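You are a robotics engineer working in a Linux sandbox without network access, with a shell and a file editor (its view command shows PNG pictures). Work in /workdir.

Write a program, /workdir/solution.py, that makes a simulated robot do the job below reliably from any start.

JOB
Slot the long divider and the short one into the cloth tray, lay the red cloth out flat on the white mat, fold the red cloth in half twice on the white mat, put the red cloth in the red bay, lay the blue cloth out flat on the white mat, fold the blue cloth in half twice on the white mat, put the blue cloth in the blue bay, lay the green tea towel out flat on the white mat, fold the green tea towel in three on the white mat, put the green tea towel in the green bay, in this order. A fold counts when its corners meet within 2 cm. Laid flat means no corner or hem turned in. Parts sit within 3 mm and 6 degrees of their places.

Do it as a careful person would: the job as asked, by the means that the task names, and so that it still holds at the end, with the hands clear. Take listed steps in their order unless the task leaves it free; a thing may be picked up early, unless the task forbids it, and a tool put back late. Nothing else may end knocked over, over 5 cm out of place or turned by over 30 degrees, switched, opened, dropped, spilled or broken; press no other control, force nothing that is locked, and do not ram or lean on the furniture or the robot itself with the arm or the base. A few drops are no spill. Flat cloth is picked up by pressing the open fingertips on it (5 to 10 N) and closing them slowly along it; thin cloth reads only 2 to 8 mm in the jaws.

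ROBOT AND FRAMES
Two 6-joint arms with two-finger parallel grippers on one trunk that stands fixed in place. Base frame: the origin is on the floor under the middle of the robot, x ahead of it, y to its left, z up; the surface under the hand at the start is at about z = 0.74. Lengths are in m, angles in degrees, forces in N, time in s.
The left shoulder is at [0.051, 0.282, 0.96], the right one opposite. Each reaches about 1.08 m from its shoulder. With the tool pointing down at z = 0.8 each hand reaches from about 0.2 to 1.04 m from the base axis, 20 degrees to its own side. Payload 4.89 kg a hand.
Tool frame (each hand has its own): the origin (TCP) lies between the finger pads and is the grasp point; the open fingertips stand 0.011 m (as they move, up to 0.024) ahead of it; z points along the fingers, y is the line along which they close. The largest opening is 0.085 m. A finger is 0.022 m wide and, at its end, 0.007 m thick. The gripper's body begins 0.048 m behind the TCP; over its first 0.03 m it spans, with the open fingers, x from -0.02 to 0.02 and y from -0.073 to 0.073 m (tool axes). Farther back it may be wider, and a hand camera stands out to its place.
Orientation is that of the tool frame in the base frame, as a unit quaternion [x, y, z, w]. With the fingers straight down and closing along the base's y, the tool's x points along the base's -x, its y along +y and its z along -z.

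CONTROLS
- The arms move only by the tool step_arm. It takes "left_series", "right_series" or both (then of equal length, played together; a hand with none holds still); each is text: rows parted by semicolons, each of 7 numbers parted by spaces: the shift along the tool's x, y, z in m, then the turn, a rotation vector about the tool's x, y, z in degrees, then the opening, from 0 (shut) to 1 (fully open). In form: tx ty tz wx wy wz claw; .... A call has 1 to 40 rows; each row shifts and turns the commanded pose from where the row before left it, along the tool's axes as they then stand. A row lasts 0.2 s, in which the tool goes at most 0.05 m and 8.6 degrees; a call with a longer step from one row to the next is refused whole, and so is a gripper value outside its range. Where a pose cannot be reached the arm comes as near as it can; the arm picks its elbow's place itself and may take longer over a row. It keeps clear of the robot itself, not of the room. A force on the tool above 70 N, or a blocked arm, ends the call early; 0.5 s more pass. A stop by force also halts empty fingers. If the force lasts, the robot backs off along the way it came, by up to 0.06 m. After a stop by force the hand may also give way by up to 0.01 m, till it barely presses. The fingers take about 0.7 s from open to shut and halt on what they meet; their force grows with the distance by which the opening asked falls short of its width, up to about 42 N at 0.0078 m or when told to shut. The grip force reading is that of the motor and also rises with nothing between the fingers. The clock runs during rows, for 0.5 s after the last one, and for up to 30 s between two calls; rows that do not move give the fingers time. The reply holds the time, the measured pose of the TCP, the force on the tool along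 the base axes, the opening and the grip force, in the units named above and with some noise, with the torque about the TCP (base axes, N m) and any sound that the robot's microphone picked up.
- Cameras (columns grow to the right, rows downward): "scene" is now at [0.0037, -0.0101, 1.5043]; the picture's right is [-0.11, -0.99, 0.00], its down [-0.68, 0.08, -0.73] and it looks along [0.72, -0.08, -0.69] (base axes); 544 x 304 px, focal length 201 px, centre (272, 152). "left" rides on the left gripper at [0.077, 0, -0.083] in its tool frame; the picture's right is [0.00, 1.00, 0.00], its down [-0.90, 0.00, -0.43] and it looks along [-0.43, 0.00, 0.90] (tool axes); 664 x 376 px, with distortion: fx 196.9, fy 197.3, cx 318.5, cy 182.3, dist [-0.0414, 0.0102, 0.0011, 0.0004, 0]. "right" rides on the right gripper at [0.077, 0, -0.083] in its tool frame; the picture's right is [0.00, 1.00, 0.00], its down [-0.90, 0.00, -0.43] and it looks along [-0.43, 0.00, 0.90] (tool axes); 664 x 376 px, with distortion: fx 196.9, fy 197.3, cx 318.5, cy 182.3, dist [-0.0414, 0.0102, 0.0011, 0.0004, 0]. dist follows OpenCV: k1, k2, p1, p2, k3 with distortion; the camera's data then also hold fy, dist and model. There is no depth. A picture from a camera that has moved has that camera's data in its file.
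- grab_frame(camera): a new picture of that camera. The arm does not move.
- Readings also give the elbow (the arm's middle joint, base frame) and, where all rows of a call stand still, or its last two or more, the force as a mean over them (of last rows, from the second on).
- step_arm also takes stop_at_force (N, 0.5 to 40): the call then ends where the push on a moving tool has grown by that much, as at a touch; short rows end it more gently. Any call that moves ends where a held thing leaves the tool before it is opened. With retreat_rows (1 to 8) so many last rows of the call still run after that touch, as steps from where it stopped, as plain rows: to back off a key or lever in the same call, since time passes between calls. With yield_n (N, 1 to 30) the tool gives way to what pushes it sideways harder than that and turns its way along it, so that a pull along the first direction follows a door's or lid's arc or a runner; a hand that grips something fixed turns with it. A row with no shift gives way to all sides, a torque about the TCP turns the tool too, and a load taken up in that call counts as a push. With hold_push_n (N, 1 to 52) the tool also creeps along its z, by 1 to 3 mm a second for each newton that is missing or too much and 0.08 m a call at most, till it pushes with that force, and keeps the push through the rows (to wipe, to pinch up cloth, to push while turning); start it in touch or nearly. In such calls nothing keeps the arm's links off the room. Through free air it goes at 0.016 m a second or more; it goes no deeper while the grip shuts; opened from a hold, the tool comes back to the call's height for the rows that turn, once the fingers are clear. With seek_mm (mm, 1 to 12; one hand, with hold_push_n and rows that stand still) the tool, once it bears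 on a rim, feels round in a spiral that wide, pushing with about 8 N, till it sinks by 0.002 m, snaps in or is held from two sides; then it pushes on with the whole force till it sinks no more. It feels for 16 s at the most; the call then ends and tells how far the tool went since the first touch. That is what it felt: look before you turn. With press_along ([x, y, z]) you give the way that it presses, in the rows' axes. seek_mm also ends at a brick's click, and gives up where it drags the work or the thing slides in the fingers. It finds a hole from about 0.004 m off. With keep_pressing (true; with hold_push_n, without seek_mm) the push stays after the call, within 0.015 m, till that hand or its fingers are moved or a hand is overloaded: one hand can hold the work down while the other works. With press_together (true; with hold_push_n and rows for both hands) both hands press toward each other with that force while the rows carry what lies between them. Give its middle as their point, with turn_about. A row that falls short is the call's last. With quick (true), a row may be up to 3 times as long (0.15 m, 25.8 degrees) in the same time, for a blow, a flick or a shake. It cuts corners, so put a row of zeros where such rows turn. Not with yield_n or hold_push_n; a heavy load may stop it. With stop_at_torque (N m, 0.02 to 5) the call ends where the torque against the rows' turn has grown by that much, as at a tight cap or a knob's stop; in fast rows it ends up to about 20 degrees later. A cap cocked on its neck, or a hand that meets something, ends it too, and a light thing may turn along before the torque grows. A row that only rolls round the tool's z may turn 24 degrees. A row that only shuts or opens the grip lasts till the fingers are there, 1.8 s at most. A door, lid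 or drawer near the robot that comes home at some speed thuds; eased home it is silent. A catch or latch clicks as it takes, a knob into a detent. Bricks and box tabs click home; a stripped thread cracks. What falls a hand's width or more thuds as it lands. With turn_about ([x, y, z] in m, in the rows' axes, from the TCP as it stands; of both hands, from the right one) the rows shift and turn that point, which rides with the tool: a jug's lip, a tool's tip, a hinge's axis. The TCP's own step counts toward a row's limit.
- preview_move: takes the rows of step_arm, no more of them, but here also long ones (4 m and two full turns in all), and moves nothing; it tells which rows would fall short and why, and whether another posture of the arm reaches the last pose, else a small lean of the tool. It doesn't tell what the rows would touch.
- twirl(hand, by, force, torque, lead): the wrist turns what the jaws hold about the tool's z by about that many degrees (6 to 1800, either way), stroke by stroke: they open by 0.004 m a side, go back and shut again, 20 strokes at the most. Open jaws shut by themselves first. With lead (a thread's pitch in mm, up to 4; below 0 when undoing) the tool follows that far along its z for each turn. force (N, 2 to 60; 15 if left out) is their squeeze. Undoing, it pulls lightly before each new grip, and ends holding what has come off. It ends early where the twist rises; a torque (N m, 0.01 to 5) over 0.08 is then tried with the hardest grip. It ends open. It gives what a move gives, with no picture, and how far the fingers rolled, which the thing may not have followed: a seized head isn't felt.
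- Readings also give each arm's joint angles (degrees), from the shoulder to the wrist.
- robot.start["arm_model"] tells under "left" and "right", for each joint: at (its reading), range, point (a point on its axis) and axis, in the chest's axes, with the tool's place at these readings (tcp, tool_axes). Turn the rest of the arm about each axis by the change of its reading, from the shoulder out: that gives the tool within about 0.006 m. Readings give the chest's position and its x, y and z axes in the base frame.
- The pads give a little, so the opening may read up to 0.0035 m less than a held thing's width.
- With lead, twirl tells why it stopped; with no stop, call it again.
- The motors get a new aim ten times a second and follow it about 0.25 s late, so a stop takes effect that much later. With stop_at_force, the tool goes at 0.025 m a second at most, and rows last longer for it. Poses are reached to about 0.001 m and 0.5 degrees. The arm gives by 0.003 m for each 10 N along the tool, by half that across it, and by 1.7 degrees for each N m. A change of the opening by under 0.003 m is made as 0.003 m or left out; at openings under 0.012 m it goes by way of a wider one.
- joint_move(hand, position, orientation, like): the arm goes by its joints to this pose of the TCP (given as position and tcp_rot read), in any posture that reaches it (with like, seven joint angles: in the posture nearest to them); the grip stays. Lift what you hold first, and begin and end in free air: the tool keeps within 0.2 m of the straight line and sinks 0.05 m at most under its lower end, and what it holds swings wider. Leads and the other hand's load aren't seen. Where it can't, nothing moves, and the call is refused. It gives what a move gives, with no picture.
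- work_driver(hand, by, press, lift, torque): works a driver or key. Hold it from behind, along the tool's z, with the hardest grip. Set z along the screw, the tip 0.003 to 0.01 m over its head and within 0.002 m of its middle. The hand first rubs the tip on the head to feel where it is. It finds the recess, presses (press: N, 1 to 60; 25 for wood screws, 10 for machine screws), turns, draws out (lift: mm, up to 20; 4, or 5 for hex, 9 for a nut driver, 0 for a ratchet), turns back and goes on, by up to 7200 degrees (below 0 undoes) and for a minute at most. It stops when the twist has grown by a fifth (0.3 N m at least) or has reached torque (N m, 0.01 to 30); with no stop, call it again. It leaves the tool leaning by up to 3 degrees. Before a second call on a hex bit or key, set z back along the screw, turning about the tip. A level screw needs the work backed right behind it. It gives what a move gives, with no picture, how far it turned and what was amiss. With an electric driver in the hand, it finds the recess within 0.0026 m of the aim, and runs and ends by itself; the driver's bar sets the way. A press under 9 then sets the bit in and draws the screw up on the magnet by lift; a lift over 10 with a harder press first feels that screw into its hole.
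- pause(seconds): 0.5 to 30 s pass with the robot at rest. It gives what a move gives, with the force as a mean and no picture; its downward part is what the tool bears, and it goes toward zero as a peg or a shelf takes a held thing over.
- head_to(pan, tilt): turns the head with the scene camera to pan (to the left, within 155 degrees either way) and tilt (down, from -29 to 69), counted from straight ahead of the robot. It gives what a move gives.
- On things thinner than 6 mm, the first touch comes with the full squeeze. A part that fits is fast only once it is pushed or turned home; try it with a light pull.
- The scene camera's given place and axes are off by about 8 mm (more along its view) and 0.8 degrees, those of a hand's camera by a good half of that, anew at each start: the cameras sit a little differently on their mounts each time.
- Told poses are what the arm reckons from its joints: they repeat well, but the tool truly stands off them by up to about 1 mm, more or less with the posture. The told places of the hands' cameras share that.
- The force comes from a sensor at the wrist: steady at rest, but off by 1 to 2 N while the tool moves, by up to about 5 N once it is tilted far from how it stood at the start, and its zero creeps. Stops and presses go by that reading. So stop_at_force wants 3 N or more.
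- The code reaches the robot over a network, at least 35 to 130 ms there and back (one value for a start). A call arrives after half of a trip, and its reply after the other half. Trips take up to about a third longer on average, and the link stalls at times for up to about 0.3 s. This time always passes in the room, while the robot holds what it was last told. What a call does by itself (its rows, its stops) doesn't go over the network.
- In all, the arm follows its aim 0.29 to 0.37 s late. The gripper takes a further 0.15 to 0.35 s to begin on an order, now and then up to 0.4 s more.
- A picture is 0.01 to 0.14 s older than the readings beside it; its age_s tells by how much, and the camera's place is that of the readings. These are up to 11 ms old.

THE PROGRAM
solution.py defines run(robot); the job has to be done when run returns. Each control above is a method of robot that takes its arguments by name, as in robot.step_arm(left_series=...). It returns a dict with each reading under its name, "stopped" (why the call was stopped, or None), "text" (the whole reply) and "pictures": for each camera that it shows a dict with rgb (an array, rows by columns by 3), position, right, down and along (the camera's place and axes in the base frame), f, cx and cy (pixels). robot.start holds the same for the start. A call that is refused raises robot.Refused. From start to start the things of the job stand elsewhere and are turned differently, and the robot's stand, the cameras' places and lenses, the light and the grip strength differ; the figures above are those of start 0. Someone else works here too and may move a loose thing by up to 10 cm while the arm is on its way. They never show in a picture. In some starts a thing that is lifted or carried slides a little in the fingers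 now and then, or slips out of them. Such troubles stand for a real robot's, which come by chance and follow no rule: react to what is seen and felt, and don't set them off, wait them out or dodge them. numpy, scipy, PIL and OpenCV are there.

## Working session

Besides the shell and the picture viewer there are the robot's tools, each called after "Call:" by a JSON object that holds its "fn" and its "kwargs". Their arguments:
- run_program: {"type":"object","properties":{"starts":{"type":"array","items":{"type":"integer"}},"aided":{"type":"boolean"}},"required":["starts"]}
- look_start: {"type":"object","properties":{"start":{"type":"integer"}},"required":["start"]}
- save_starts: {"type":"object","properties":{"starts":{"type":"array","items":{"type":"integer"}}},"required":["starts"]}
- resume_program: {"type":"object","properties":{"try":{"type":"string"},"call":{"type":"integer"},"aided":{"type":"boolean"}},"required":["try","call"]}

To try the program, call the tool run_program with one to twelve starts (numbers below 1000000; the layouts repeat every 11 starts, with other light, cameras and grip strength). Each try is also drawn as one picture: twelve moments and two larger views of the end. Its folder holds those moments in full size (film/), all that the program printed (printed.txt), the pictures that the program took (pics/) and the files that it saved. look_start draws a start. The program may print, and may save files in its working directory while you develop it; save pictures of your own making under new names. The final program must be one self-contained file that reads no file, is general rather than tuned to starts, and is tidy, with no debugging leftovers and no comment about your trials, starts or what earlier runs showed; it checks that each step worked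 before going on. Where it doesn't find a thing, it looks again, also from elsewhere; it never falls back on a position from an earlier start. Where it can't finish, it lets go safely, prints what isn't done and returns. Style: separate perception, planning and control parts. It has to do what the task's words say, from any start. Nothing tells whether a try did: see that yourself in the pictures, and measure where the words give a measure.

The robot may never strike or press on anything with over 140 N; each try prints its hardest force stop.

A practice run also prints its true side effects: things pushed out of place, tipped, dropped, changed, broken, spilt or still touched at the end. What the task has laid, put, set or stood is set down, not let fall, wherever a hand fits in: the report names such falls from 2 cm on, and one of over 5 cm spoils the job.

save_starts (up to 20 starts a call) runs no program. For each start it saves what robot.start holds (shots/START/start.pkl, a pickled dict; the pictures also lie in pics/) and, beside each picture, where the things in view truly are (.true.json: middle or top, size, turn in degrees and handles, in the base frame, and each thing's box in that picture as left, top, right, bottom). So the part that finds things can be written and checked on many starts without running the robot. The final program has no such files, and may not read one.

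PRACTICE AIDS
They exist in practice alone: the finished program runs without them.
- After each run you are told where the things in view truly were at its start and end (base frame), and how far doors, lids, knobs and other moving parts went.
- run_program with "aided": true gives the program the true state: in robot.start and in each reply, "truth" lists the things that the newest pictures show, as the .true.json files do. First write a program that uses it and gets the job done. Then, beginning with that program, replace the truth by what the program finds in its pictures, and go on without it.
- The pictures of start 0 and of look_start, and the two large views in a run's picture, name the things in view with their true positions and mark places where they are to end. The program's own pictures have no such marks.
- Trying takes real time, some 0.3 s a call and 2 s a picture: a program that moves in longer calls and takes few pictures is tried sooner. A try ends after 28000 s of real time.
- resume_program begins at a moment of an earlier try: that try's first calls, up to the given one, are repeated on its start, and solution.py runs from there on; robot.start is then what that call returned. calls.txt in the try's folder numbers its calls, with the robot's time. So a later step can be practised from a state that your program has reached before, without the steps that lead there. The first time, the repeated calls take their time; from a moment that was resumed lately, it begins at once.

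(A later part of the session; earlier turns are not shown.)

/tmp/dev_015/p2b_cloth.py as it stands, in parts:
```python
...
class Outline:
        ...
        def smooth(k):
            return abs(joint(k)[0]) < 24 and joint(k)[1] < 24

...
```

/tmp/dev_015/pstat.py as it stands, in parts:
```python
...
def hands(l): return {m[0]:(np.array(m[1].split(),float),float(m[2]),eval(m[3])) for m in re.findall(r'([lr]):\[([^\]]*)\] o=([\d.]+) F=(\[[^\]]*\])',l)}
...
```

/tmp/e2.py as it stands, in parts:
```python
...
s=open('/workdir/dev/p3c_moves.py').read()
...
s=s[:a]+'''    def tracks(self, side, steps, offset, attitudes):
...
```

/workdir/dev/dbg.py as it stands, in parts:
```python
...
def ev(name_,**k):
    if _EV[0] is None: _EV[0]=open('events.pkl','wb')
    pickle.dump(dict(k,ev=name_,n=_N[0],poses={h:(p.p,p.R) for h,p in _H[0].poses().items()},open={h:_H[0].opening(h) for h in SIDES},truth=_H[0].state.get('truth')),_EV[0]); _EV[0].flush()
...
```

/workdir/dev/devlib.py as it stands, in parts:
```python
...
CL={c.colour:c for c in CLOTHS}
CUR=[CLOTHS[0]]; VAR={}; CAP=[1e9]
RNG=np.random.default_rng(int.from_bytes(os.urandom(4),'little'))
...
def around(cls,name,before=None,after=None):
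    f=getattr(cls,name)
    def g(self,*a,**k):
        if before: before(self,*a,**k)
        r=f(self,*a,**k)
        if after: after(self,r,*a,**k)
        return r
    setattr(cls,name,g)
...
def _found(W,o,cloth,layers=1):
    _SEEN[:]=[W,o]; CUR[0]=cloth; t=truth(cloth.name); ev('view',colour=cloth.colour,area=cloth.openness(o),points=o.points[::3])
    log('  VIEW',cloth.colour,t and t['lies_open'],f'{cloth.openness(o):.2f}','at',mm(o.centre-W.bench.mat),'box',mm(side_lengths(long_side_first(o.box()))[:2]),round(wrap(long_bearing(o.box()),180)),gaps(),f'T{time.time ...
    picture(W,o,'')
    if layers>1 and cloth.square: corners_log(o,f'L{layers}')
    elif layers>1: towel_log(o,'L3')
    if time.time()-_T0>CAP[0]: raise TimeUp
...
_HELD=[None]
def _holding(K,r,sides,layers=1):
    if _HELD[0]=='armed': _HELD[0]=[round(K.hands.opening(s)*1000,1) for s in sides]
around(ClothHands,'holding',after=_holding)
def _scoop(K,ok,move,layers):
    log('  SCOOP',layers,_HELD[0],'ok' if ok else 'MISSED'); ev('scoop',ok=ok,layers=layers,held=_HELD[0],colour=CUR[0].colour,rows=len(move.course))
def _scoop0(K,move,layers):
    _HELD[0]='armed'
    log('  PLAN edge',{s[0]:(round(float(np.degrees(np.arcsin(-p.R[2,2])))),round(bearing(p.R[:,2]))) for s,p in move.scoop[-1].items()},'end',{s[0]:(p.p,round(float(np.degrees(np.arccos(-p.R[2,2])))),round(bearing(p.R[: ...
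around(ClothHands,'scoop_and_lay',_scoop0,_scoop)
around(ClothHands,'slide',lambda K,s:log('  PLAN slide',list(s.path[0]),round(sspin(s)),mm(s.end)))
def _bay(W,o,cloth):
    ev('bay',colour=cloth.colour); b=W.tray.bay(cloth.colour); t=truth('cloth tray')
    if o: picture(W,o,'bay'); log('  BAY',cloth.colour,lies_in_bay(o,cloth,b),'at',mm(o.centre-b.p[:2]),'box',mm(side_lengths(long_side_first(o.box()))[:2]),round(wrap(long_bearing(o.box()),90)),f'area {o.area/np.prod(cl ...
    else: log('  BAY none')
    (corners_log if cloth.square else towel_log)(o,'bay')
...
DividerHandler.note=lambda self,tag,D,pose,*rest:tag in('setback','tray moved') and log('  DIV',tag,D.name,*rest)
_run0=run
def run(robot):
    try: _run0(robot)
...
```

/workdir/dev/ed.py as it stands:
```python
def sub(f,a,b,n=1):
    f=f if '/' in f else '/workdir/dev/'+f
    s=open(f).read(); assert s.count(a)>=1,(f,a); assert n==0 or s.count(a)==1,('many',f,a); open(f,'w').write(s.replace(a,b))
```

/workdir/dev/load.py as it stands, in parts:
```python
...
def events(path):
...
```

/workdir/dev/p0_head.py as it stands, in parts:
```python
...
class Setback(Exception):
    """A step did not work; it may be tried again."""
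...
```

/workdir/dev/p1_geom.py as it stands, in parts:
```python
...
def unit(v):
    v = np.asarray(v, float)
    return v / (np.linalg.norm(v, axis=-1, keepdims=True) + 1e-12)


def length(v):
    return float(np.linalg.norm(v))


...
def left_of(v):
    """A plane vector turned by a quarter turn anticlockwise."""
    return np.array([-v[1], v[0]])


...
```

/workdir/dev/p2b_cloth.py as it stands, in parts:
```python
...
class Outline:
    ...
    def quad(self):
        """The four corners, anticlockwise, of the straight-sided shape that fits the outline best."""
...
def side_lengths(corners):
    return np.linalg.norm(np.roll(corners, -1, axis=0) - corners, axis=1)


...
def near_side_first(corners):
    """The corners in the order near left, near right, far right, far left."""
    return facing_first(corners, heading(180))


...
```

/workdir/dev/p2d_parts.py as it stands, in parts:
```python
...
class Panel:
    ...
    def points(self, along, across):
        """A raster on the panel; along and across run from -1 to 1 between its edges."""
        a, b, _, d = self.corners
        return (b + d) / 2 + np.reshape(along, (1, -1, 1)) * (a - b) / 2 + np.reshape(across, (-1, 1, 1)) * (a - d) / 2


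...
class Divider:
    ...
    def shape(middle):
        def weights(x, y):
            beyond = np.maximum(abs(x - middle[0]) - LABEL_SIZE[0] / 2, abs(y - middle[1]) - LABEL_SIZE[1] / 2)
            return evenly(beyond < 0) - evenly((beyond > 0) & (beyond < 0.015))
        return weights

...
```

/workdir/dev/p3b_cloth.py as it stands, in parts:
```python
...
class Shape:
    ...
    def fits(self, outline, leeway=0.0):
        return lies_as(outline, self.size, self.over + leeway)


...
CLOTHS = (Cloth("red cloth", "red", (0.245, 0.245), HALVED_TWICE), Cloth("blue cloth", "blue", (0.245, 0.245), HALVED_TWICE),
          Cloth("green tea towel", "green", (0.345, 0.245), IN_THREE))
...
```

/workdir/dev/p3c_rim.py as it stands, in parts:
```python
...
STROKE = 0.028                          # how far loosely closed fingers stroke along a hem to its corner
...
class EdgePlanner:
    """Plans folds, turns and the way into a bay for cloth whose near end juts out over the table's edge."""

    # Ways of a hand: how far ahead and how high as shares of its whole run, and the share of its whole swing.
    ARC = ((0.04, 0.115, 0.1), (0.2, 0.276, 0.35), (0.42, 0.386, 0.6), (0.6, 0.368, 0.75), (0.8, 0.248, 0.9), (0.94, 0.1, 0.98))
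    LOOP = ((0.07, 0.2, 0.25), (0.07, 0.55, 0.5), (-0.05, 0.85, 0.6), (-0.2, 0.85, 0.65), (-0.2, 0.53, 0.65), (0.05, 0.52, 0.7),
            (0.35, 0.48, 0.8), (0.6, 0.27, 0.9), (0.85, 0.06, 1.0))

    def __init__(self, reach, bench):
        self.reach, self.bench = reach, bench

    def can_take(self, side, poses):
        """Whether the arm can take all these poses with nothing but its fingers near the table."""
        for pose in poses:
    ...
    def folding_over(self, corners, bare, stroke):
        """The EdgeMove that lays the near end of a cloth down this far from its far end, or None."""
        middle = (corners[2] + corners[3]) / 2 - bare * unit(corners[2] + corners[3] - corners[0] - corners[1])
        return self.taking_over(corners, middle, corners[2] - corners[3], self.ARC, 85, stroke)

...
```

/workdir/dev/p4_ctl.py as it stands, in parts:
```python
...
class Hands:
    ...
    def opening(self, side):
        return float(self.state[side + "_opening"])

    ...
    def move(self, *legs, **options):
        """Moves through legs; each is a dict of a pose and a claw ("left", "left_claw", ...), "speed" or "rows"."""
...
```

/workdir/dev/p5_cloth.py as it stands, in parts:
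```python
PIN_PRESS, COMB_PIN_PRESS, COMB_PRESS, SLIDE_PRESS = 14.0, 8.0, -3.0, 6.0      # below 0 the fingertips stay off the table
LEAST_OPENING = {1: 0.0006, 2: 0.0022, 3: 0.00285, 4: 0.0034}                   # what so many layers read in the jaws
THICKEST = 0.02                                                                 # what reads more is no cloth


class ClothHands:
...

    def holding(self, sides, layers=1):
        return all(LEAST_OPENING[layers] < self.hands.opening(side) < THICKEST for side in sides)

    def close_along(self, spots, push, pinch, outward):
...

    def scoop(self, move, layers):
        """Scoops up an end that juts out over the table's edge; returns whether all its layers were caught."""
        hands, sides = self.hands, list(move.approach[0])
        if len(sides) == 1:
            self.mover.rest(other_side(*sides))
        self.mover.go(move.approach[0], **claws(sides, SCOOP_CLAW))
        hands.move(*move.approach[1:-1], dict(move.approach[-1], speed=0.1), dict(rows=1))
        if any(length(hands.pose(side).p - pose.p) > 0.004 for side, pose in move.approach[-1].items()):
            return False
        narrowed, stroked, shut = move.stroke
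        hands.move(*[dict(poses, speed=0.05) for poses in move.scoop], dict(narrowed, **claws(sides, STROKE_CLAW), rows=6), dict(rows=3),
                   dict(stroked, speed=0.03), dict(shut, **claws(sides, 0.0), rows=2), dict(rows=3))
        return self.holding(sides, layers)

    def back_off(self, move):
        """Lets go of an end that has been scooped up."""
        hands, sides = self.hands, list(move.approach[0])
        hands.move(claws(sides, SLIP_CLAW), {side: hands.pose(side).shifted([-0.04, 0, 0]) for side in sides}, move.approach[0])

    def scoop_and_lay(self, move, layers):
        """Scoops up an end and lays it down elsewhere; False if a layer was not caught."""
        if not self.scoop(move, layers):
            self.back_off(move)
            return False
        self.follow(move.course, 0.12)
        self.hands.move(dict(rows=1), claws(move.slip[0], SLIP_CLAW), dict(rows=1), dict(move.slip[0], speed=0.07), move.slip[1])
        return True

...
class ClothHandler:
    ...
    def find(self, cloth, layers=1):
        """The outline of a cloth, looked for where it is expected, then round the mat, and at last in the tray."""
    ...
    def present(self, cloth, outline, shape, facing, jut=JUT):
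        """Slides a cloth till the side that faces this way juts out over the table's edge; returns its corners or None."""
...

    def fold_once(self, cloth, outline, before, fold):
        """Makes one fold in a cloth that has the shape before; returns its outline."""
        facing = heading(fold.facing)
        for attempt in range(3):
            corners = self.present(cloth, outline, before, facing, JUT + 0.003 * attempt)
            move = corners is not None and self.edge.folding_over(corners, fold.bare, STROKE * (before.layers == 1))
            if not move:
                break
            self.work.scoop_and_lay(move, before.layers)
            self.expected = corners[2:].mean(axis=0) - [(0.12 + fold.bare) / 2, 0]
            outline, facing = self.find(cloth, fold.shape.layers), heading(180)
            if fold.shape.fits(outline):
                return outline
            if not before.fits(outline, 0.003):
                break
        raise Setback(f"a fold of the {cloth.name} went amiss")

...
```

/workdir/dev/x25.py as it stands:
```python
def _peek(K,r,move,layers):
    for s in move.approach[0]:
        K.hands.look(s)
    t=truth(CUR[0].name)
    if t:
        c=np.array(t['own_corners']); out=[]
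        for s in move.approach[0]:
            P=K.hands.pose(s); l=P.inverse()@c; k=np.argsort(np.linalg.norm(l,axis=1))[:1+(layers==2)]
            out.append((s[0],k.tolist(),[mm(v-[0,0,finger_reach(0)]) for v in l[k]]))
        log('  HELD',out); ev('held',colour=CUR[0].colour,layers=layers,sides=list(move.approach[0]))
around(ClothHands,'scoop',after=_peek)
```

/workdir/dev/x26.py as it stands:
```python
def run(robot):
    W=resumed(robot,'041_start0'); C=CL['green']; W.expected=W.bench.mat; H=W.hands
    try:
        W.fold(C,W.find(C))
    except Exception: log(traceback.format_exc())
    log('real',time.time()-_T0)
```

View /workdir/v/a.png

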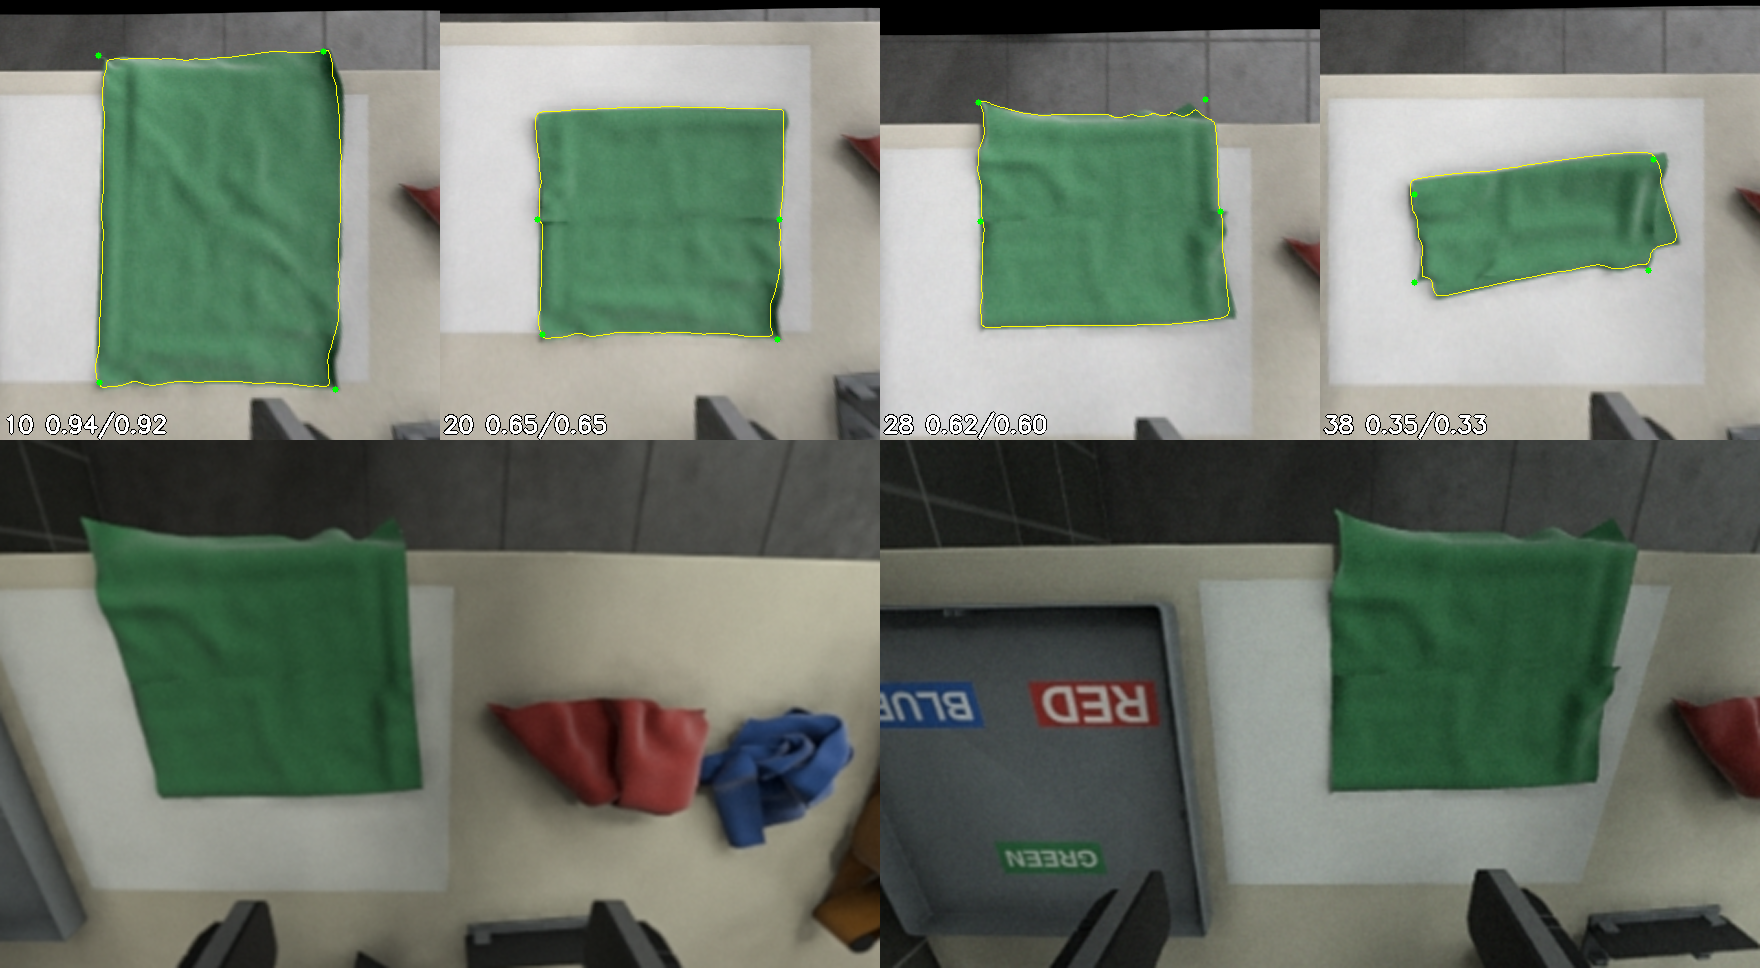

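```bash
cd /workdir; cat dev/load.py; cat > /tmp/t50.py <<'E'
import sys,glob,pickle,numpy as np
exec(open('/workdir/dev/load.py').read())
class O(Outline):
    def __init__(s,p): s.points=p
def evs(f):
    out=[]
    with open(f,'rb') as h:
        while True:
            try: out.append(pickle.load(h))
            except Exception: return out
NAME={'red':'red cloth','blue':'blue cloth','green':'green tea towel'}
def cor(e):
    for t in e['truth'] or []:
        if t['name']==NAME[e['colour']]: return np.array(t['own_corners'])
mm=lambda v:np.round(np.asarray(v)*1000).astype(int).tolist()
for run in sys.argv[1:]:
  for f in sorted(glob.glob(f'/workdir/runs/{run}_*/events.pkl')):
    E=evs(f)
    for i,e in enumerate(E):
        if e['ev']=='scoop' and e['ok'] and e['colour']!='green' and e['layers'] in(1,2) and e['rows']==7:
            b=[x for x in E[:i] if x['ev']=='view'][-2]; a=[x for x in E[i:] if x['ev']=='view']
            if not a or cor(a[0]) is None: continue
            a=a[0]; q=near_side_first(O(a['points']).quad()); c=cor(a); pre=[x for x in E[:i] if x['ev']=='view'][-1]; c0=cor(pre)
            top=c0[:,0]<np.sort(c0[:,0])[1]+1e-6; s=side_lengths(q); u=unit(q[2]+q[3]-q[0]-q[1]); v=left_of(u)
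            out=''
            if e['layers']==1:
                for sg,k in((1,3),(-1,1)):
                    side=(c0[:,1]-c0[:,1].mean())*sg>0
                    if (side&top).sum()!=1: continue
                    t=c[side&top][0]; bo=c[side&~top][0]; far=q[3] if sg>0 else q[2]
                    out+=f" | d {s[k]*1000:.0f} top {mm([(t[:2]-far)@u,(t[:2]-far)@v*sg,t[2]-.742])} bot {mm([(bo[:2]-far)@u,(bo[:2]-far)@v*sg,bo[2]-.742])} D {mm(length(t-bo))}"
                print(f[14:-11],e['colour'][0],'w',mm(s[[0,2]]),out)
E
python3 /tmp/t50.py 038 040
```

```text
import sys, os, pickle, json, glob
PARTS=sorted(glob.glob('/workdir/dev/p[0-9]*.py'))
for f in PARTS: exec(compile(open(f).read(),f,'exec'))
np.set_printoptions(precision=3,suppress=True,linewidth=200)
def start(i): return pickle.load(open(f'/workdir/shots/{i}/start.pkl','rb'))
def shot(path,mount=True):
    path=path.rsplit('.',1)[0]
    d=pickle.load(open(path+'.pkl','rb')); d['cam']['rgb']=cv2.imread(path+'.png')[...,::-1].copy()
    p=Picture(d['cam'],Pose(*d['mount']) if mount and d.get('mount') is not None else None); p.truth={t['name']:t for t in d['truth'] or []}; p.state=d['state']; p.name=path
    return p
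def tile(ims,cols):
    H=max(i.shape[0] for i in ims);W=max(i.shape[1] for i in ims)
    ims=[cv2.copyMakeBorder(i,0,H-i.shape[0]+2,0,W-i.shape[1]+2,0) for i in ims]
    while len(ims)%cols: ims.append(ims[0]*0)
    return np.vstack([np.hstack(ims[r:r+cols]) for r in range(0,len(ims),cols)])
def truths(i):
    T={}
    for f in glob.glob(f'/workdir/shots/{i}/pics/*.true.json'):
        d=json.load(open(f)); d=d if isinstance(d,list) else d.get('things',d)
        for t in d: T[t['name']]=t
    return T
def reach_of(i):
    st=start(i); r=Reach({h:ArmModel(st['arm_model'][h],np.array(st['chest position'])) for h in SIDES}); r.wall_y=truths(i)['white mat']['top'][1]-0.56; return r
def events(path):
    out=[]
    if not os.path.exists(path+'/events.pkl'): return out
    with open(path+'/events.pkl','rb') as f:
        try:
            while True:
                e=pickle.load(f); e['T']={t['name']:t for t in e['truth'] or []}; out.append(e)
        except EOFError: pass
    return out
NAMES={'red':'red cloth','blue':'blue cloth','green':'green tea towel'}
def own(e,c=None): return np.array(e['T'][NAMES[c or e['colour']]]['own_corners'])
def opn(e,c=None): return e['T'][NAMES[c or e['colour']]]['lies_open']
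def topz(e,c=None): return e['T'][NAMES[c or e['colour']]]['top_z']
def runs(r): return sorted(glob.glob(f'/workdir/runs/{r}_start*'),key=lambda p:int(p.split('start')[1]))
def dataset(*names):
    D=sum((pickle.load(open(f'/workdir/sets/{n}.pkl','rb')) for n in names),[])
    for d in D:
        g=Grid(d['centre'],0.3,0.001); d['o']=Outline(np.unpackbits(d['mask']).reshape(600,600)>0,g,d['whole'])
        d['C']=next(c for c in CLOTHS if c.colour==d['colour'])
    return D
def planner_for(my):
    r=reach_of(0); r.wall_y=my-0.56; return ClothPlanner(r,Bench(np.array([0.74,my]),0.0,np.array([0.29,0.38]),0.742,0.572))
def rect(c,sx,sy,yaw=0): return np.asarray(c)+(np.array([[1,1],[-1,1],[-1,-1],[1,-1]])*[sx/2,sy/2])@turn(UP,yaw)[:2,:2].T
def outline_of(poly):
    g=Grid(poly.mean(0),0.3,0.001); m=np.zeros((600,600),np.uint8); cv2.fillPoly(m,[np.round(g.to_pixels(poly)).astype(np.int32)],1); return Outline(m>0,g,True)
040_start112 r w [244, 245]  | d 121 top [-6, -8, 5] bot [1, 0, 7] D 11 | d 123 top [0, 2, 4] bot [2, -1, 3] D 4
040_start112 b w [247, 241]  | d 120 top [-10, -7, 21] bot [2, 1, 1] D 25 | d 124 top [-2, 1, 7] bot [-11, -12, 5] D 16
040_start113 r w [243, 244]  | d 120 top [-2, 0, 11] bot [1, -3, 1] D 11 | d 115 top [-1, -1, 13] bot [0, -3, 9] D 5
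040_start113 b w [249, 241]  | d 119 top [-10, -4, 21] bot [3, 4, 1] D 25 | d 123 top [0, -3, 5] bot [2, -2, 2] D 4
040_start114 r w [246, 238]  | d 122 top [0, -3, 12] bot [1, 2, 11] D 5 | d 119 top [-16, 2, 15] bot [3, 0, 9] D 20
040_start114 b w [242, 242]  | d 123 top [-8, -9, 14] bot [3, -1, 1] D 19 | d 120 top [-13, -7, 22] bot [-4, -4, 15] D 12
040_start115 r w [247, 242]  | d 120 top [-12, 2, 16] bot [4, 4, 7] D 18 | d 116 top [-3, 0, 11] bot [6, -4, 1] D 14
040_start115 b w [249, 244]  | d 122 top [-15, -5, 12] bot [3, 2, 4] D 21 | d 121 top [-3, -1, 8] bot [2, -3, 7] D 5
040_start117 r w [242, 244]  | d 124 top [-5, -4, 14] bot [-5, 2, 1] D 14 | d 118 top [-3, 0, 13] bot [-2, -5, 1] D 13
040_start117 b w [249, 237]  | d 124 top [-1, -2, 3] bot [0, 1, 1] D 4 | d 126 top [-4, -4, 16] bot [-6, 4, 10] D 10
040_start118 r w [249, 244]  | d 123 top [-5, 3, 12] bot [-3, -3, 11] D 6 | d 122 top [-16, -6, 27] bot [-2, 0, 2] D 29
040_start118 b w [249, 240]  | d 124 top [-6, 0, 1] bot [-7, -4, 1] D 4 | d 123 top [-2, -4, 9] bot [-4, -1, 2] D 8
040_start119 r w [246, 240]  | d 123 top [-13, -2, 14] bot [2, 3, 7] D 17 | d 121 top [-2, -4, 4] bot [3, 0, 1] D 8
040_start119 r w [249, 236]  | d 120 top [-4, -7, 10] bot [6, 3, 6] D 15 | d 123 top [1, -1, 11] bot [2, 1, 8] D 4
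040_start119 b w [251, 239]  | d 125 top [-3, -4, 3] bot [1, 0, 1] D 6 | d 124 top [-16, -17, 16] bot [0, -4, 11] D 21
040_start121 r w [246, 240]  | d 116 top [-10, -3, 15] bot [6, -2, 3] D 20 | d 125 top [-4, 0, 13] bot [-4, 3, 12] D 3
040_start121 b w [243, 244]  | d 125 top [-4, -5, 5] bot [-5, -5, 3] D 2 | d 122 top [-3, -3, 9] bot [0, 1, 8] D 5
040_start123 r w [247, 240]  | d 118 top [-2, 1, 6] bot [4, -2, 8] D 7 | d 125 top [2, -2, 7] bot [1, 4, 1] D 9
040_start123 b w [246, 242]  | d 122 top [-5, -1, 19] bot [-9, -20, 9] D 23 | d 124 top [-2, -1, 3] bot [2, -1, 1] D 4
040_start130 r w [246, 242]  | d 122 top [-6, -1, 10] bot [-1, 3, 10] D 6 | d 118 top [-3, -4, 16] bot [0, -2, 8] D 9
040_start130 b w [245, 243]  | d 118 top [-14, 2, 11] bot [8, -4, 1] D 24 | d 131 top [-23, -2, 11] bot [-2, -1, 9] D 21
040_start130 b w [248, 239]  | d 124 top [-2, -3, 13] bot [-1, 2, 1] D 13 | d 122 top [3, -4, 7] bot [1, 0, 3] D 6
```

```bash
cd /workdir; grep -h "RES" runs/040_*/log.txt | grep -v green | awk '{ $3=substr($3,1,1); print }' | cut -c5-110 | awk '/^L4/{a=$0} /^bay/{print a; print "   " $0}' | sed 's/box.*//' | head -60
```

```text
L4 r 450 max2 16 max3 16 [1 5 z-17] [15 12 z-15] [11 4 z-22] [2 3 z-12] 
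   bay r 464 max2 11 max3 16 [-0 5 z16] [8 13 z5] [3 4 z3] [7 4 z18] 
L4 b 590 max2 14 max3 27 [3 2 z-4] [3 9 z-14] [14 1 z-24] [11 14 z0] 
   bay b 604 max2 22 max3 25 [9 4 z14] [1 11 z10] [-0 5 z3] [19 16 z14] 
L4 r 209 max2 16 max3 21 [3 6 z-7] [3 12 z-18] [10 5 z-21] [15 1 z-24] 
   bay r 222 max2 12 max3 14 [11 5 z12] [1 10 z10] [3 3 z7] [4 -1 z3] 
L4 b 448 max2 11 max3 13 [5 2 z-5] [4 11 z-8] [5 0 z-9] [6 2 z1] 
   bay b 462 max2 13 max3 14 [7 4 z7] [5 10 z5] [6 1 z4] [14 2 z11] 
L4 r 329 max2 22 max3 29 [6 -2 z2] [3 20 z-16] [5 4 z-13] [6 4 z-15] 
   bay r 342 max2 26 max3 26 [13 2 z11] [1 24 z9] [5 7 z14] [9 3 z9] 
L4 b 478 max2 20 max3 24 [4 18 z-9] [5 4 z-10] [8 -1 z-23] [5 7 z-1] 
   bay b 492 max2 21 max3 22 [22 9 z8] [12 4 z5] [3 -0 z3] [15 5 z18] 
L4 r 249 max2 11 max3 19 [19 -3 z-20] [13 5 z-16] [12 6 z-15] [10 1 z-4] 
   bay r 262 max2 10 max3 12 [6 3 z3] [2 12 z4] [2 12 z6] [10 7 z12] 
L4 b 367 max2 19 max3 20 [21 3 z-26] [17 5 z-8] [13 8 z-10] [12 19 z-19] 
   bay b 381 max2 20 max3 20 [7 6 z3] [21 8 z12] [14 14 z15] [5 20 z13] 
L4 r 218 max2 16 max3 40 [17 3 z-25] [13 9 z-22] [1 5 z-15] [2 7 z12] 
   bay r 231 max2 18 max3 25 [7 6 z4] [3 13 z12] [2 10 z22] [19 5 z26] 
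L4 b 536 max2 33 max3 36 [21 2 z-22] [8 4 z-17] [-4 11 z-10] [28 2 z-25] 
   bay b 550 max2 5 max3 25 [11 2 z4] [11 2 z16] [10 3 z28] [8 5 z3] 
L4 r 570 max2 34 max3 34 [3 8 z20] [13 2 z5] [6 5 z3] [11 36 z2] 
   bay r 583 max2 32 max3 37 [28 12 z34] [15 4 z10] [9 6 z9] [16 36 z8] 
L4 b 814 max2 14 max3 20 [-0 5 z1] [14 2 z-13] [8 3 z-15] [3 5 z-9] 
   bay b 828 max2 5 max3 11 [7 5 z14] [6 4 z3] [2 4 z4] [2 7 z9] 
L4 r 301 max2 13 max3 13 [5 6 z-26] [6 12 z-29] [12 1 z-34] [5 1 z-23] 
   bay r 314 max2 79 max3 85 [8 78 z3] [40 73 z5] [45 9 z35] [2 76 z3] 
L4 r 301 max2 13 max3 13 [5 6 z-26] [6 12 z-29] [12 1 z-34] [5 1 z-23] 
   bay r 317 max2 79 max3 85 [8 78 z3] [40 74 z5] [45 9 z35] [2 76 z3] 
L4 r 474 max2 9 max3 19 [13 4 z-13] [12 10 z-15] [15 1 z-27] [14 3 z-8] 
   bay r 487 max2 13 max3 18 [12 9 z12] [7 15 z15] [3 6 z3] [16 7 z16] 
L4 b 612 max2 20 max3 30 [11 4 z-1] [15 5 z-25] [16 9 z-21] [20 22 z-1] 
   bay b 626 max2 28 max3 28 [16 6 z17] [4 9 z9] [3 11 z11] [27 26 z9] 
L4 r 333 max2 17 max3 17 [1 7 z-9] [3 13 z-11] [9 -3 z-10] [1 7 z-7] 
   bay r 346 max2 18 max3 19 [2 11 z9] [1 17 z8] [7 -0 z3] [3 10 z11] 
L4 b 480 max2 10 max3 20 [9 3 z-15] [3 7 z-2] [0 3 z3] [10 2 z-14] 
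   bay b 494 max2 6 max3 12 [5 1 z6] [8 6 z15] [10 2 z14] [6 1 z4] 
L4 r 269 max2 6 max3 20 [5 2 z-18] [3 3 z0] [4 4 z-3] [4 8 z-19] 
   bay r 283 max2 14 max3 16 [6 2 z8] [15 6 z15] [11 5 z11] [2 10 z8] 
L4 b 574 max2 27 max3 28 [11 7 z-12] [32 13 z-2] [8 2 z-9] [8 7 z-11] 
   bay b 588 max2 28 max3 31 [6 11 z18] [31 19 z8] [6 7 z23] [5 11 z21] 
L4 r 267 max2 15 max3 18 [1 11 z-13] [4 3 z-10] [5 -4 z-18] [3 5 z-2] 
   bay r 280 max2 12 max3 12 [4 14 z8] [6 8 z11] [5 2 z10] [12 9 z16] 
L4 b 566 max2 18 max3 24 [-1 1 z-10] [8 -0 z-16] [18 -1 z-25] [6 -1 z-8] 
   bay b 580 max2 10 max3 12 [2 5 z15] [1 4 z5] [2 3 z3] [11 3 z9] 
```

```bash
cd /workdir; tar czf bak/dev_044.tgz dev; cat > /tmp/e4.py <<'E'
exec(open('/workdir/dev/ed.py').read())
sub('p5_cloth.py','''LEAST_OPENING = {1: 0.0006, 2: 0.0022, 3: 0.00285, 4: 0.0034}                   # what so many layers read in the jaws
THICKEST = 0.02                                                                 # what reads more is no cloth
''','''LEAST_OPENING = {1: 0.0011, 2: 0.0022, 3: 0.00285, 4: 0.0034}                   # what so many layers read in the jaws
ROLLED, THICKEST = 0.0035, 0.02     # a hem that reads this much more is rolled up; what reads over the latter is no cloth
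''')
sub('p5_cloth.py','''    def holding(self, sides, layers=1):
        return all(LEAST_OPENING[layers] < self.hands.opening(side) < THICKEST for side in sides)
''','''    def holding(self, sides, least=0.0006, most=THICKEST):
        return all(least < self.hands.opening(side) < most for side in sides)
''')
sub('p5_cloth.py','''    def scoop(self, move, layers):
        """Scoops up an end that juts out over the table's edge; returns whether all its layers were caught."""''','''    def scoop(self, move, layers, surplus):
        """Scoops up an end that juts out over the table's edge; returns whether the jaws read its layers and no more than surplus over."""''')
sub('p5_cloth.py','return self.holding(sides, layers)','return self.holding(sides, LEAST_OPENING[layers], LEAST_OPENING[layers] + surplus)')
sub('p5_cloth.py','''    def scoop_and_lay(self, move, layers):
        """Scoops up an end and lays it down elsewhere; False if a layer was not caught."""
        if not self.scoop(move, layers):''','''    def scoop_and_lay(self, move, layers, surplus=0.012):
        """Scoops up an end and lays it down elsewhere; False if it was not well caught."""
        if not self.scoop(move, layers, surplus):''')
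sub('p5_cloth.py','self.work.scoop_and_lay(move, before.layers)','self.work.scoop_and_lay(move, before.layers, ROLLED)')
sub('p5_cloth.py','''    def fold_once(self''','''    def smooth(self, cloth, outline, shape, facing):
        """Strokes the corners of one end of a cloth flat between the fingers; returns its outline."""
        corners = self.present(cloth, outline, shape, facing)
        if move := corners is not None and self.edge.folding_over(corners, 0.0, STROKE):
            self.work.scoop(move, shape.layers, ROLLED)
            self.work.back_off(move)
        outline = self.find(cloth, shape.layers)
        if not shape.fits(outline, 0.003):
            raise Setback(f"the {cloth.name} was rumpled in smoothing it")
        return outline

    def fold_once(self''')
sub('p3c_rim.py','''    ARC = ((0.04, 0.115, 0.1), (0.2, 0.276, 0.35), (0.42, 0.386, 0.6), (0.6, 0.368, 0.75), (0.8, 0.248, 0.9), (0.94, 0.1, 0.98))
''','''    # The early swing bends the hem up, so that it lies flat once it is turned over.
    ARC = ((0.0, 0.01, 0.35), (0.01, 0.01, 0.7), (0.06, 0.14, 0.7), (0.2, 0.276, 0.7), (0.42, 0.386, 0.7), (0.6, 0.368, 0.75),
           (0.8, 0.248, 0.9), (0.94, 0.1, 0.98))
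''')
sub('devlib.py','def _holding(K,r,sides,layers=1):','def _holding(K,r,sides,*a):')
sub('devlib.py','def _scoop(K,ok,move,layers):','def _scoop(K,ok,move,layers,*a):')
sub('devlib.py','def _scoop0(K,move,layers):','def _scoop0(K,move,layers,*a):')
sub('devlib.py',"around(ClothHands,'scoop_and_lay',_scoop0,_scoop)","around(ClothHands,'scoop',_scoop0,_scoop)")
sub('devlib.py',"rows=len(move.course))","rows=len(move.course),var=dict(VAR),stage=STAGE[0])")
sub('devlib.py',"CUR=[CLOTHS[0]];","CUR=[CLOTHS[0]]; STAGE=[''];")
sub('devlib.py',"points=o.points[::3])","points=o.points[::3],stage=STAGE[0],var=dict(VAR),layers=layers)")
sub('devlib.py',"ev('bay',colour=cloth.colour);","ev('bay',colour=cloth.colour,var=dict(VAR));")
sub('devlib.py',"_run0=run\n","""def _stage(name):
    def f(W,cloth,outline=None,shape=None,*a,**k):
        STAGE[0]=name+(str(cloth.folds.index(a[0])+1) if name=='fold' else str(shape.layers) if name=='smooth' else '')
    return f
for _n,_t in(('spread','spread'),('fold_once','fold'),('smooth','smooth'),('stow','stow')): around(ClothHandler,_n,_stage(_t))
_run0=run
""")
sub('x25.py','def _peek(K,r,move,layers):','def _peek(K,r,move,layers,*a):')
E
cat dev/ed.py; python3 /tmp/e4.py; dev/build.sh dev/dbg.py dev/devlib.py dev/x25.py dev/x26.py; cat /tmp/t13.py
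```

```text
def sub(f,a,b,n=1):
    f=f if '/' in f else '/workdir/dev/'+f
    s=open(f).read(); assert s.count(a)>=1,(f,a); assert n==0 or s.count(a)==1,('many',f,a); open(f,'w').write(s.replace(a,b))
2991 solution.py
exec(open('/workdir/dev/load.py').read())
import time
def pb(R): return f"{np.degrees(np.arctan2(-R[2,2],R[0,2])):.0f}/{np.degrees(np.arcsin(R[1,2])):.0f}"
def desc(m):
    if not m: return 'NONE'
    return ' '.join(f"{s[0]}:{pb(m.scoop[-1][s].R)}→{pb(m.course[-1][s].R)}" for s in m.scoop[0])
def sspin(s):
    ps=[next(iter(q.values())) for q in s.path]; return sum(wrap(bearing(b.R[:,0])-bearing(a.R[:,0])) for a,b in zip(ps,ps[1:]))
def pres(P,q,facing,shape,jut=JUT):
    q=facing_first(q,heading(facing)); s=P.presenting(q,shape,jut)
    if not s: print('   NO SLIDE',facing,shape); return None
    st=np.mean([p.p[:2] for p in s.path[0].values()],0)
    return near_side_first((q-st)@turn(UP,sspin(s))[:2,:2].T+s.end)
def tw(q,a): return (q-q.mean(0))@turn(UP,a)[:2,:2].T+q.mean(0)
for my in (-0.03,-0.08,-0.18,-0.28,-0.38):
    P=planner_for(my); E=EdgePlanner(P.reach,P.bench); C,G=CLOTHS[0],CLOTHS[2]; c=P.place_for(C); t=time.time(); print('my',my)
    print('  sq turns',[pres(P,rect(c,.245,.245),f,C.flat) is not None for f in (0,90,-90)])
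    q=pres(P,rect(c,.245,.245),180,C.flat); print('  f1',[desc(E.folding_over(tw(q,a),.004,STROKE)) for a in (0,4,-4)]); t0=time.time()
    print('  over',[desc(E.turning_over(tw(q,a),c,.245)) for a in (0,4,-4)],round((time.time()-t0)/3,1))
    g=P.place_for(G); qt=pres(P,rect(g,.245,.345),180,G.flat); print('  over towel',qt is not None and [desc(E.turning_over(tw(qt,a),g,.245)) for a in (0,3,-3)])
    q=pres(P,rect(q.mean(0)+[.06,0],.1225,.245),-90,C.folds[0].shape); print('  f2',[desc(E.folding_over(tw(q,a),.004,STROKE)) for a in (0,5,-5)])
    T=Pose(np.array([0.77,my-0.37,0.744]),np.eye(3))
    q4=pres(P,rect(q.mean(0)+[.06,0],.1225,.1225,0),0,C.folded,0.03)
    print('  ',[desc(E.into_bay(q4,0.025,T@Pose(at_height(BAYS[col],0),np.eye(3)),{0:0.008,-90:0.008})) for col in ('red','blue')])
    print('  towel turn',[pres(P,rect(g+d,.245,.345,a),f,G.flat) is not None for f in (90,-90) for d,a in (([0,0],0),([.015,-.015],0),([.01,-.01],5),([-.01,.01],-5))],
       'back',[P.shifting(q,g,P.askew(q,G)) is not None for q in (rect(g+d,.345,.245,a) for d,a in (([0,0],3),([0,0],-3),([.02,0],20),([0,0],-20)))])
    q=pres(P,rect(g,.245,.345),90,G.flat)
    if q is None: continue
    print('  t1',q.mean(0),[desc(E.folding_over(tw(q,a),.121,STROKE)) for a in (0,3,-3)])
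    q=pres(P,rect(q.mean(0)+[.057,0],.23,.245),0,G.folds[0].shape); print('  t2',q.mean(0),[desc(E.folding_over(tw(q,a),.005,STROKE)) for a in (0,3,-3)])
    q=pres(P,rect(q.mean(0)+[.057,0],.115,.245),-90,G.folded,0.03)
    print('  bay',q.mean(0),desc(E.into_bay(q,0,T@Pose(at_height(BAYS['green'],0),np.eye(3)),{90:0.065,-90:0.022})),round(time.time()-t,1),'s')
```

```bash
cd /workdir; python3 /tmp/t13.py
```

```text
my -0.03
  sq turns [True, True, True]
  f1 ['l:10/0→115/-0 r:25/15→125/15', 'l:10/4→120/-2 r:26/19→121/13', 'l:20/-19→116/-13 r:20/11→124/17']
  over ['l:15/-15→110/-15 r:25/15→110/15', 'l:20/-28→119/-31 r:15/2→105/-0', 'l:20/-16→105/-15 r:20/13→115/16'] 0.1
  over towel ['l:15/0→105/-0 r:20/-0→110/0', 'l:10/1→110/-0 r:20/1→110/-0', 'l:25/-16→110/-15 r:20/-1→110/0']
  f2 ['l:15/-30→125/-30 r:25/30→125/30', 'l:10/-25→122/-33 r:26/35→127/27', 'l:16/-35→122/-27 r:24/25→122/33']
   ['r:10/0→60/0', 'r:10/-15→60/-15']
  towel turn [True, True, True, True, True, True, True, True] back [True, True, True, True]
  t1 [0.719 0.012] ['l:20/-15→125/-15 r:20/15→125/15', 'l:20/-12→124/-17 r:20/18→126/13', 'l:25/-18→126/-13 r:10/-3→125/2']
  t2 [0.662 0.012] ['l:20/-15→125/-15 r:20/15→125/15', 'l:20/-12→124/-17 r:20/18→126/13', 'l:25/-18→126/-13 r:10/-3→125/2']
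  bay [0.664 0.012] r:10/0→90/-30 6.9 s
my -0.08
  sq turns [True, True, True]
  f1 ['l:15/-30→125/-30 r:20/-0→125/0', 'l:10/-11→124/-17 r:25/4→120/-2', 'l:21/-34→122/-28 r:15/-4→125/2']
  over ['l:15/-30→110/-30 r:20/-0→110/0', 'l:15/-28→114/-31 r:20/1→110/-1', 'l:10/-17→105/-15 r:25/14→115/16'] 0.1
  over towel ['l:15/-15→110/-15 r:25/-0→115/0', 'l:15/-14→110/-15 r:20/-14→110/-15', 'l:15/-16→105/-15 r:25/-1→115/1']
  f2 ['l:15/-30→125/-30 r:25/30→125/30', 'l:10/-25→122/-33 r:26/35→127/27', 'l:16/-35→122/-27 r:24/25→122/33']
   ['r:10/0→60/0', 'r:10/-15→60/-15']
  towel turn [True, True, True, True, True, True, True, True] back [True, True, True, True]
  t1 [ 0.719 -0.038] ['l:10/-0→120/0 r:25/15→125/15', 'l:10/3→120/-1 r:25/18→126/13', 'l:15/-18→121/-13 r:20/12→124/17']
  t2 [ 0.662 -0.038] ['l:10/0→120/-0 r:25/15→125/15', 'l:10/3→125/-2 r:25/18→126/13', 'l:10/-3→115/1 r:20/12→124/17']
  bay [ 0.664 -0.038] r:10/0→90/-30 6.8 s
my -0.18
  sq turns [True, True, True]
  f1 ['l:10/-30→125/-30 r:20/-15→125/-15', 'l:10/-11→119/-17 r:20/-11→119/-17', 'l:10/-34→117/-28 r:25/-4→125/2']
  over ['l:10/-30→105/-30 r:20/-15→110/-15', 'l:10/-28→109/-31 r:20/-14→110/-16', 'l:10/-32→106/-30 r:25/-1→115/1'] 0.1
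  over towel ['l:10/-30→110/-30 r:15/-30→115/-30', 'l:10/-14→105/-15 r:20/-29→109/-30', 'l:15/-31→106/-30 r:15/-31→116/-29']
  f2 ['l:10/-45→125/-45 r:25/15→125/15', 'l:9/-40→121/-48 r:26/20→121/12', 'l:11/-35→117/-28 r:29/26→122/33']
   ['r:10/0→60/0', 'r:10/-15→60/-15']
  towel turn [True, True, True, True, True, True, True, True] back [True, True, True, True]
  t1 [ 0.719 -0.138] ['l:10/-15→120/-15 r:25/-0→125/0', 'l:10/-12→119/-16 r:20/-12→124/-17', 'l:10/-18→116/-14 r:25/-3→125/2']
  t2 [ 0.662 -0.138] ['l:10/-15→120/-15 r:25/0→125/-0', 'l:10/-12→119/-16 r:20/-12→124/-17', 'l:10/-18→116/-14 r:25/-3→125/2']
  bay [ 0.664 -0.138] r:10/-15→107/-29 6.1 s
my -0.28
  sq turns [True, True, True]
  f1 ['l:10/-30→115/-30 r:15/-30→125/-30', 'l:10/-26→123/-32 r:19/-26→123/-32', 'l:10/-34→112/-29 r:26/-19→126/-13']
  over ['l:10/-45→110/-45 r:15/-30→115/-30', 'l:10/-43→114/-46 r:20/-29→109/-31', 'l:10/-47→107/-45 r:15/-32→116/-29'] 0.1
  over towel ['l:10/-45→110/-45 r:15/-45→120/-45', 'l:10/-44→114/-45 r:20/-44→119/-46', 'l:10/-46→106/-45 r:25/-31→121/-29']
  f2 ['l:10/-30→115/-30 r:30/30→125/30', 'l:10/-25→122/-33 r:32/34→127/27', 'l:11/-35→113/-28 r:28/41→121/48']
   ['r:10/-15→60/-15', 'r:10/-15→60/-15']
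  towel turn [True, True, True, True, True, True, True, True] back [False, True, False, True]
  t1 [ 0.719 -0.238] ['l:10/-30→120/-30 r:20/-30→125/-30', 'l:10/-27→124/-32 r:19/-27→124/-32', 'l:10/-33→112/-29 r:15/-33→126/-28']
  t2 [ 0.662 -0.238] ['l:10/-30→120/-30 r:20/-30→125/-30', 'l:10/-27→124/-32 r:19/-27→124/-32', 'l:10/-33→112/-29 r:15/-33→126/-28']
  bay [ 0.664 -0.238] r:20/-15→107/-29 5.0 s
my -0.38
  sq turns [True, True, True]
  f1 ['l:10/-45→115/-45 r:30/-30→125/-30', 'l:10/-26→108/-31 r:34/-27→123/-32', 'l:10/-34→97/-30 r:26/-34→127/-28']
  over ['l:10/-45→95/-45 r:30/-30→120/-30', 'l:10/-43→93/-45 r:30/-29→114/-31', 'l:10/-47→92/-45 r:25/-31→121/-29'] 0.1
  over towel ['l:10/-45→95/-45 r:30/-45→125/-45', 'l:10/-44→94/-45 r:29/-44→124/-46', 'l:10/-46→91/-45 r:26/-46→126/-44']
  f2 ['NONE', 'NONE', 'l:11/-35→98/-29 r:28/41→121/48']
   ['r:20/-15→60/-15', 'r:20/-15→60/-15']
   NO SLIDE -90 Shape(size=(0.345, 0.245), layers=1, over=0.02, lopsided=False)
   NO SLIDE -90 Shape(size=(0.345, 0.245), layers=1, over=0.02, lopsided=False)
   NO SLIDE -90 Shape(size=(0.345, 0.245), layers=1, over=0.02, lopsided=False)
   NO SLIDE -90 Shape(size=(0.345, 0.245), layers=1, over=0.02, lopsided=False)
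  towel turn [True, True, True, True, False, False, False, False] back [False, True, False, True]
  t1 [ 0.719 -0.338] ['l:10/-45→120/-45 r:30/-30→125/-30', 'l:10/-27→108/-31 r:34/-28→124/-32', 'l:11/-48→113/-44 r:26/-33→126/-28']
  t2 [ 0.662 -0.338] ['l:10/-30→105/-30 r:30/-30→125/-30', 'l:10/-27→108/-31 r:34/-28→124/-32', 'l:11/-48→113/-44 r:26/-33→126/-28']
  bay [ 0.664 -0.338] r:30/-15→107/-29 4.3 s
```

Call:
{"fn": "resume_program", "kwargs": {"try": "041_start0", "call": 118, "aided": true}}

```text
start 0: the program ran to its end; ended at 412 s after 72 calls; force stops 0; side effects: none; picture: runs/045_start0/film.png
truly, at the start (base frame, m): long divider middle [1.071, 0.129, 0.765], turned 50.0 degrees; short divider middle [0.936, 0.209, 0.771], turned -85.0 degrees; red cloth middle [0.74, 0.204, 0.755], its own corners [[0.727, 0.285, 0.741], [0.707, 0.188, 0.753], [0.7, 0.096, 0.743], [0.718, 0.15, 0.743]], 27% lying open; white mat top [0.74, -0.08, 0.742], turned -90.0 degrees; red bay top [0.692, -0.37, 0.744], turned -90.0 degrees; blue cloth middle [0.834, 0.211, 0.757], its own corners [[0.847, 0.188, 0.741], [0.799, 0.135, 0.75], [0.886, 0.243, 0.766], [0.883, 0.247, 0.741]], 18% lying open; blue bay top [0.692, -0.53, 0.744], turned -90.0 degrees; green tea towel middle [0.708, 0.374, 0.757], its own corners [[0.766, 0.448, 0.751], [0.744, 0.371, 0.741], [0.687, 0.29, 0.745], [0.659, 0.414, 0.741]], 21% lying open; green bay top [0.851, -0.45, 0.744], turned -90.0 degrees; divider stand middle [0.958, 0.21, 0.751], turned -85.0 degrees; cloth tray middle [0.77, -0.45, 0.757], turned -90.0 degrees; red tape gun middle [0.764, 0.554, 0.769], turned 10.0 degrees
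truly, at the end (base frame, m): long divider middle [1.071, 0.129, 0.765], turned 50.0 degrees; short divider middle [0.936, 0.209, 0.771], turned -85.0 degrees; red cloth middle [0.725, 0.256, 0.758], its own corners [[0.714, 0.289, 0.741], [0.715, 0.2, 0.758], [0.686, 0.14, 0.742], [0.697, 0.324, 0.741]], 24% lying open; white mat top [0.74, -0.08, 0.742], turned -90.0 degrees; red bay top [0.692, -0.37, 0.744], turned -90.0 degrees; blue cloth middle [0.74, 0.404, 0.76], its own corners [[0.686, 0.416, 0.754], [0.736, 0.336, 0.741], [0.814, 0.418, 0.761], [0.756, 0.444, 0.741]], 20% lying open; blue bay top [0.692, -0.53, 0.744], turned -90.0 degrees; green tea towel middle [0.654, -0.06, 0.74], its own corners [[0.628, 0.06, 0.751], [0.65, -0.179, 0.745], [0.56, -0.194, 0.706], [0.552, 0.042, 0.685]], 56% lying open; green bay top [0.851, -0.45, 0.744], turned -90.0 degrees; cloth tray middle [0.77, -0.45, 0.757], turned -90.0 degrees; divider stand middle [0.958, 0.21, 0.751], turned -85.0 degrees
```

```bash
cd /workdir; d=$(ls -d runs/045*); grep -v "^\[" $d/log.txt | cut -c1-200; python3 - <<'E'
import cv2,numpy as np,glob
ims=[cv2.imread(f) for f in sorted(glob.glob('/workdir/runs/045_start0/d*.png'))]
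while len(ims)%4: ims.append(ims[0]*0)
cv2.imwrite('/workdir/v/a.png',np.vstack([np.hstack(ims[i:i+4]) for i in range(0,len(ims),4)]))
E
```

```text
  VIEW green 0.96 0.96 at [9, -2] box [342, 244] -89 true [229, 336, 236, 335] z [3, 16, 8, 16] top 16 T4
  PLAN slide ['left', 'right'] 89 [715, -42]
  VIEW green 0.94 0.92 at [-20, 40] box [337, 245] 0 true [226, 339, 235, 328] z [-13, 11, 8, 16] top 16 T25
  PLAN edge {'l': (10, -1), 'r': (24, 16)} end {'l': (array([0.758, 0.059, 0.777]), 30, 179), 'r': (array([ 0.765, -0.145,  0.778]), 38, 154)}
  SCOOP 1 [1.7, 1.7] ok
  HELD [('l', [1], [[20, 0, -18]]), ('r', [0], [[23, -6, -22]])]
  VIEW green 0.65 0.65 at [30, 38] box [248, 230] -90 true [242, 119, 236, 115] z [10, 3, 7, 15] top 15 T70
  PLAN slide ['right'] -180 [681, -41]
  VIEW green 0.62 0.61 at [-74, 38] box [248, 228] -89 true [241, 118, 229, 120] z [9, 3, 4, -19] top 13 T103
  PLAN edge {'l': (10, 2), 'r': (24, 18)} end {'l': (array([0.764, 0.061, 0.777]), 30, -178), 'r': (array([ 0.77 , -0.142,  0.778]), 38, 156)}
  SCOOP 1 [1.7, 6.9] MISSED
  HELD [('l', [3], [[-10, 0, -46]]), ('r', [2], [[47, 0, -26]])]
  VIEW green 0.61 0.58 at [-76, 22] box [248, 230] -83 true [240, 120, 234, 109] z [9, 3, 5, -42] top 13 T135
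  RES L3 green 39 sides [240, 120, 229, 96]  [113 6 z9] [108 2 z3] [1 0 z5] [22 20 z-42] box [248, 230]
  PLAN slide ['right'] -3 [668, -54]
  VIEW green 0.57 0.56 at [-87, 20] box [249, 223] -85 true [241, 117, 233, 104] z [9, 3, -5, -57] top 13 T157
  PLAN slide ['right'] 0 [668, -55]
  VIEW green 0.56 0.54 at [-85, 21] box [248, 201] -85 true [241, 100, 237, 103] z [9, 3, -35, -58] top 13 T171
  PLAN slide ['right'] 0 [668, -57]
  VIEW green 0.56 0.54 at [-86, 20] box [248, 200] -85 true [241, 99, 237, 103] z [9, 3, -35, -58] top 13 T186
  PLAN slide ['right'] 0 [668, -57]
  VIEW green 0.56 0.55 at [-86, 19] box [248, 200] -85 true [240, 99, 237, 102] z [9, 3, -36, -57] top 13 T202
Traceback (most recent call last):
  File "solution.py", line 2989, in run
    W.fold(C,W.find(C))
    ~~~~~~^^^^^^^^^^^^^
  File "solution.py", line 2711, in fold
    outline, shape = self.fold_once(cloth, outline, shape, fold), fold.shape
                     ~~~~~~~~~~~~~~^^^^^^^^^^^^^^^^^^^^^^^^^^^^^
  File "solution.py", line 2852, in g
    r=f(self,*a,**k)
  File "solution.py", line 2705, in fold_once
    raise Setback(f"a fold of the {cloth.name} went amiss")
<run_path>.Setback: a fold of the green tea towel went amiss

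real 201.72295331954956
```

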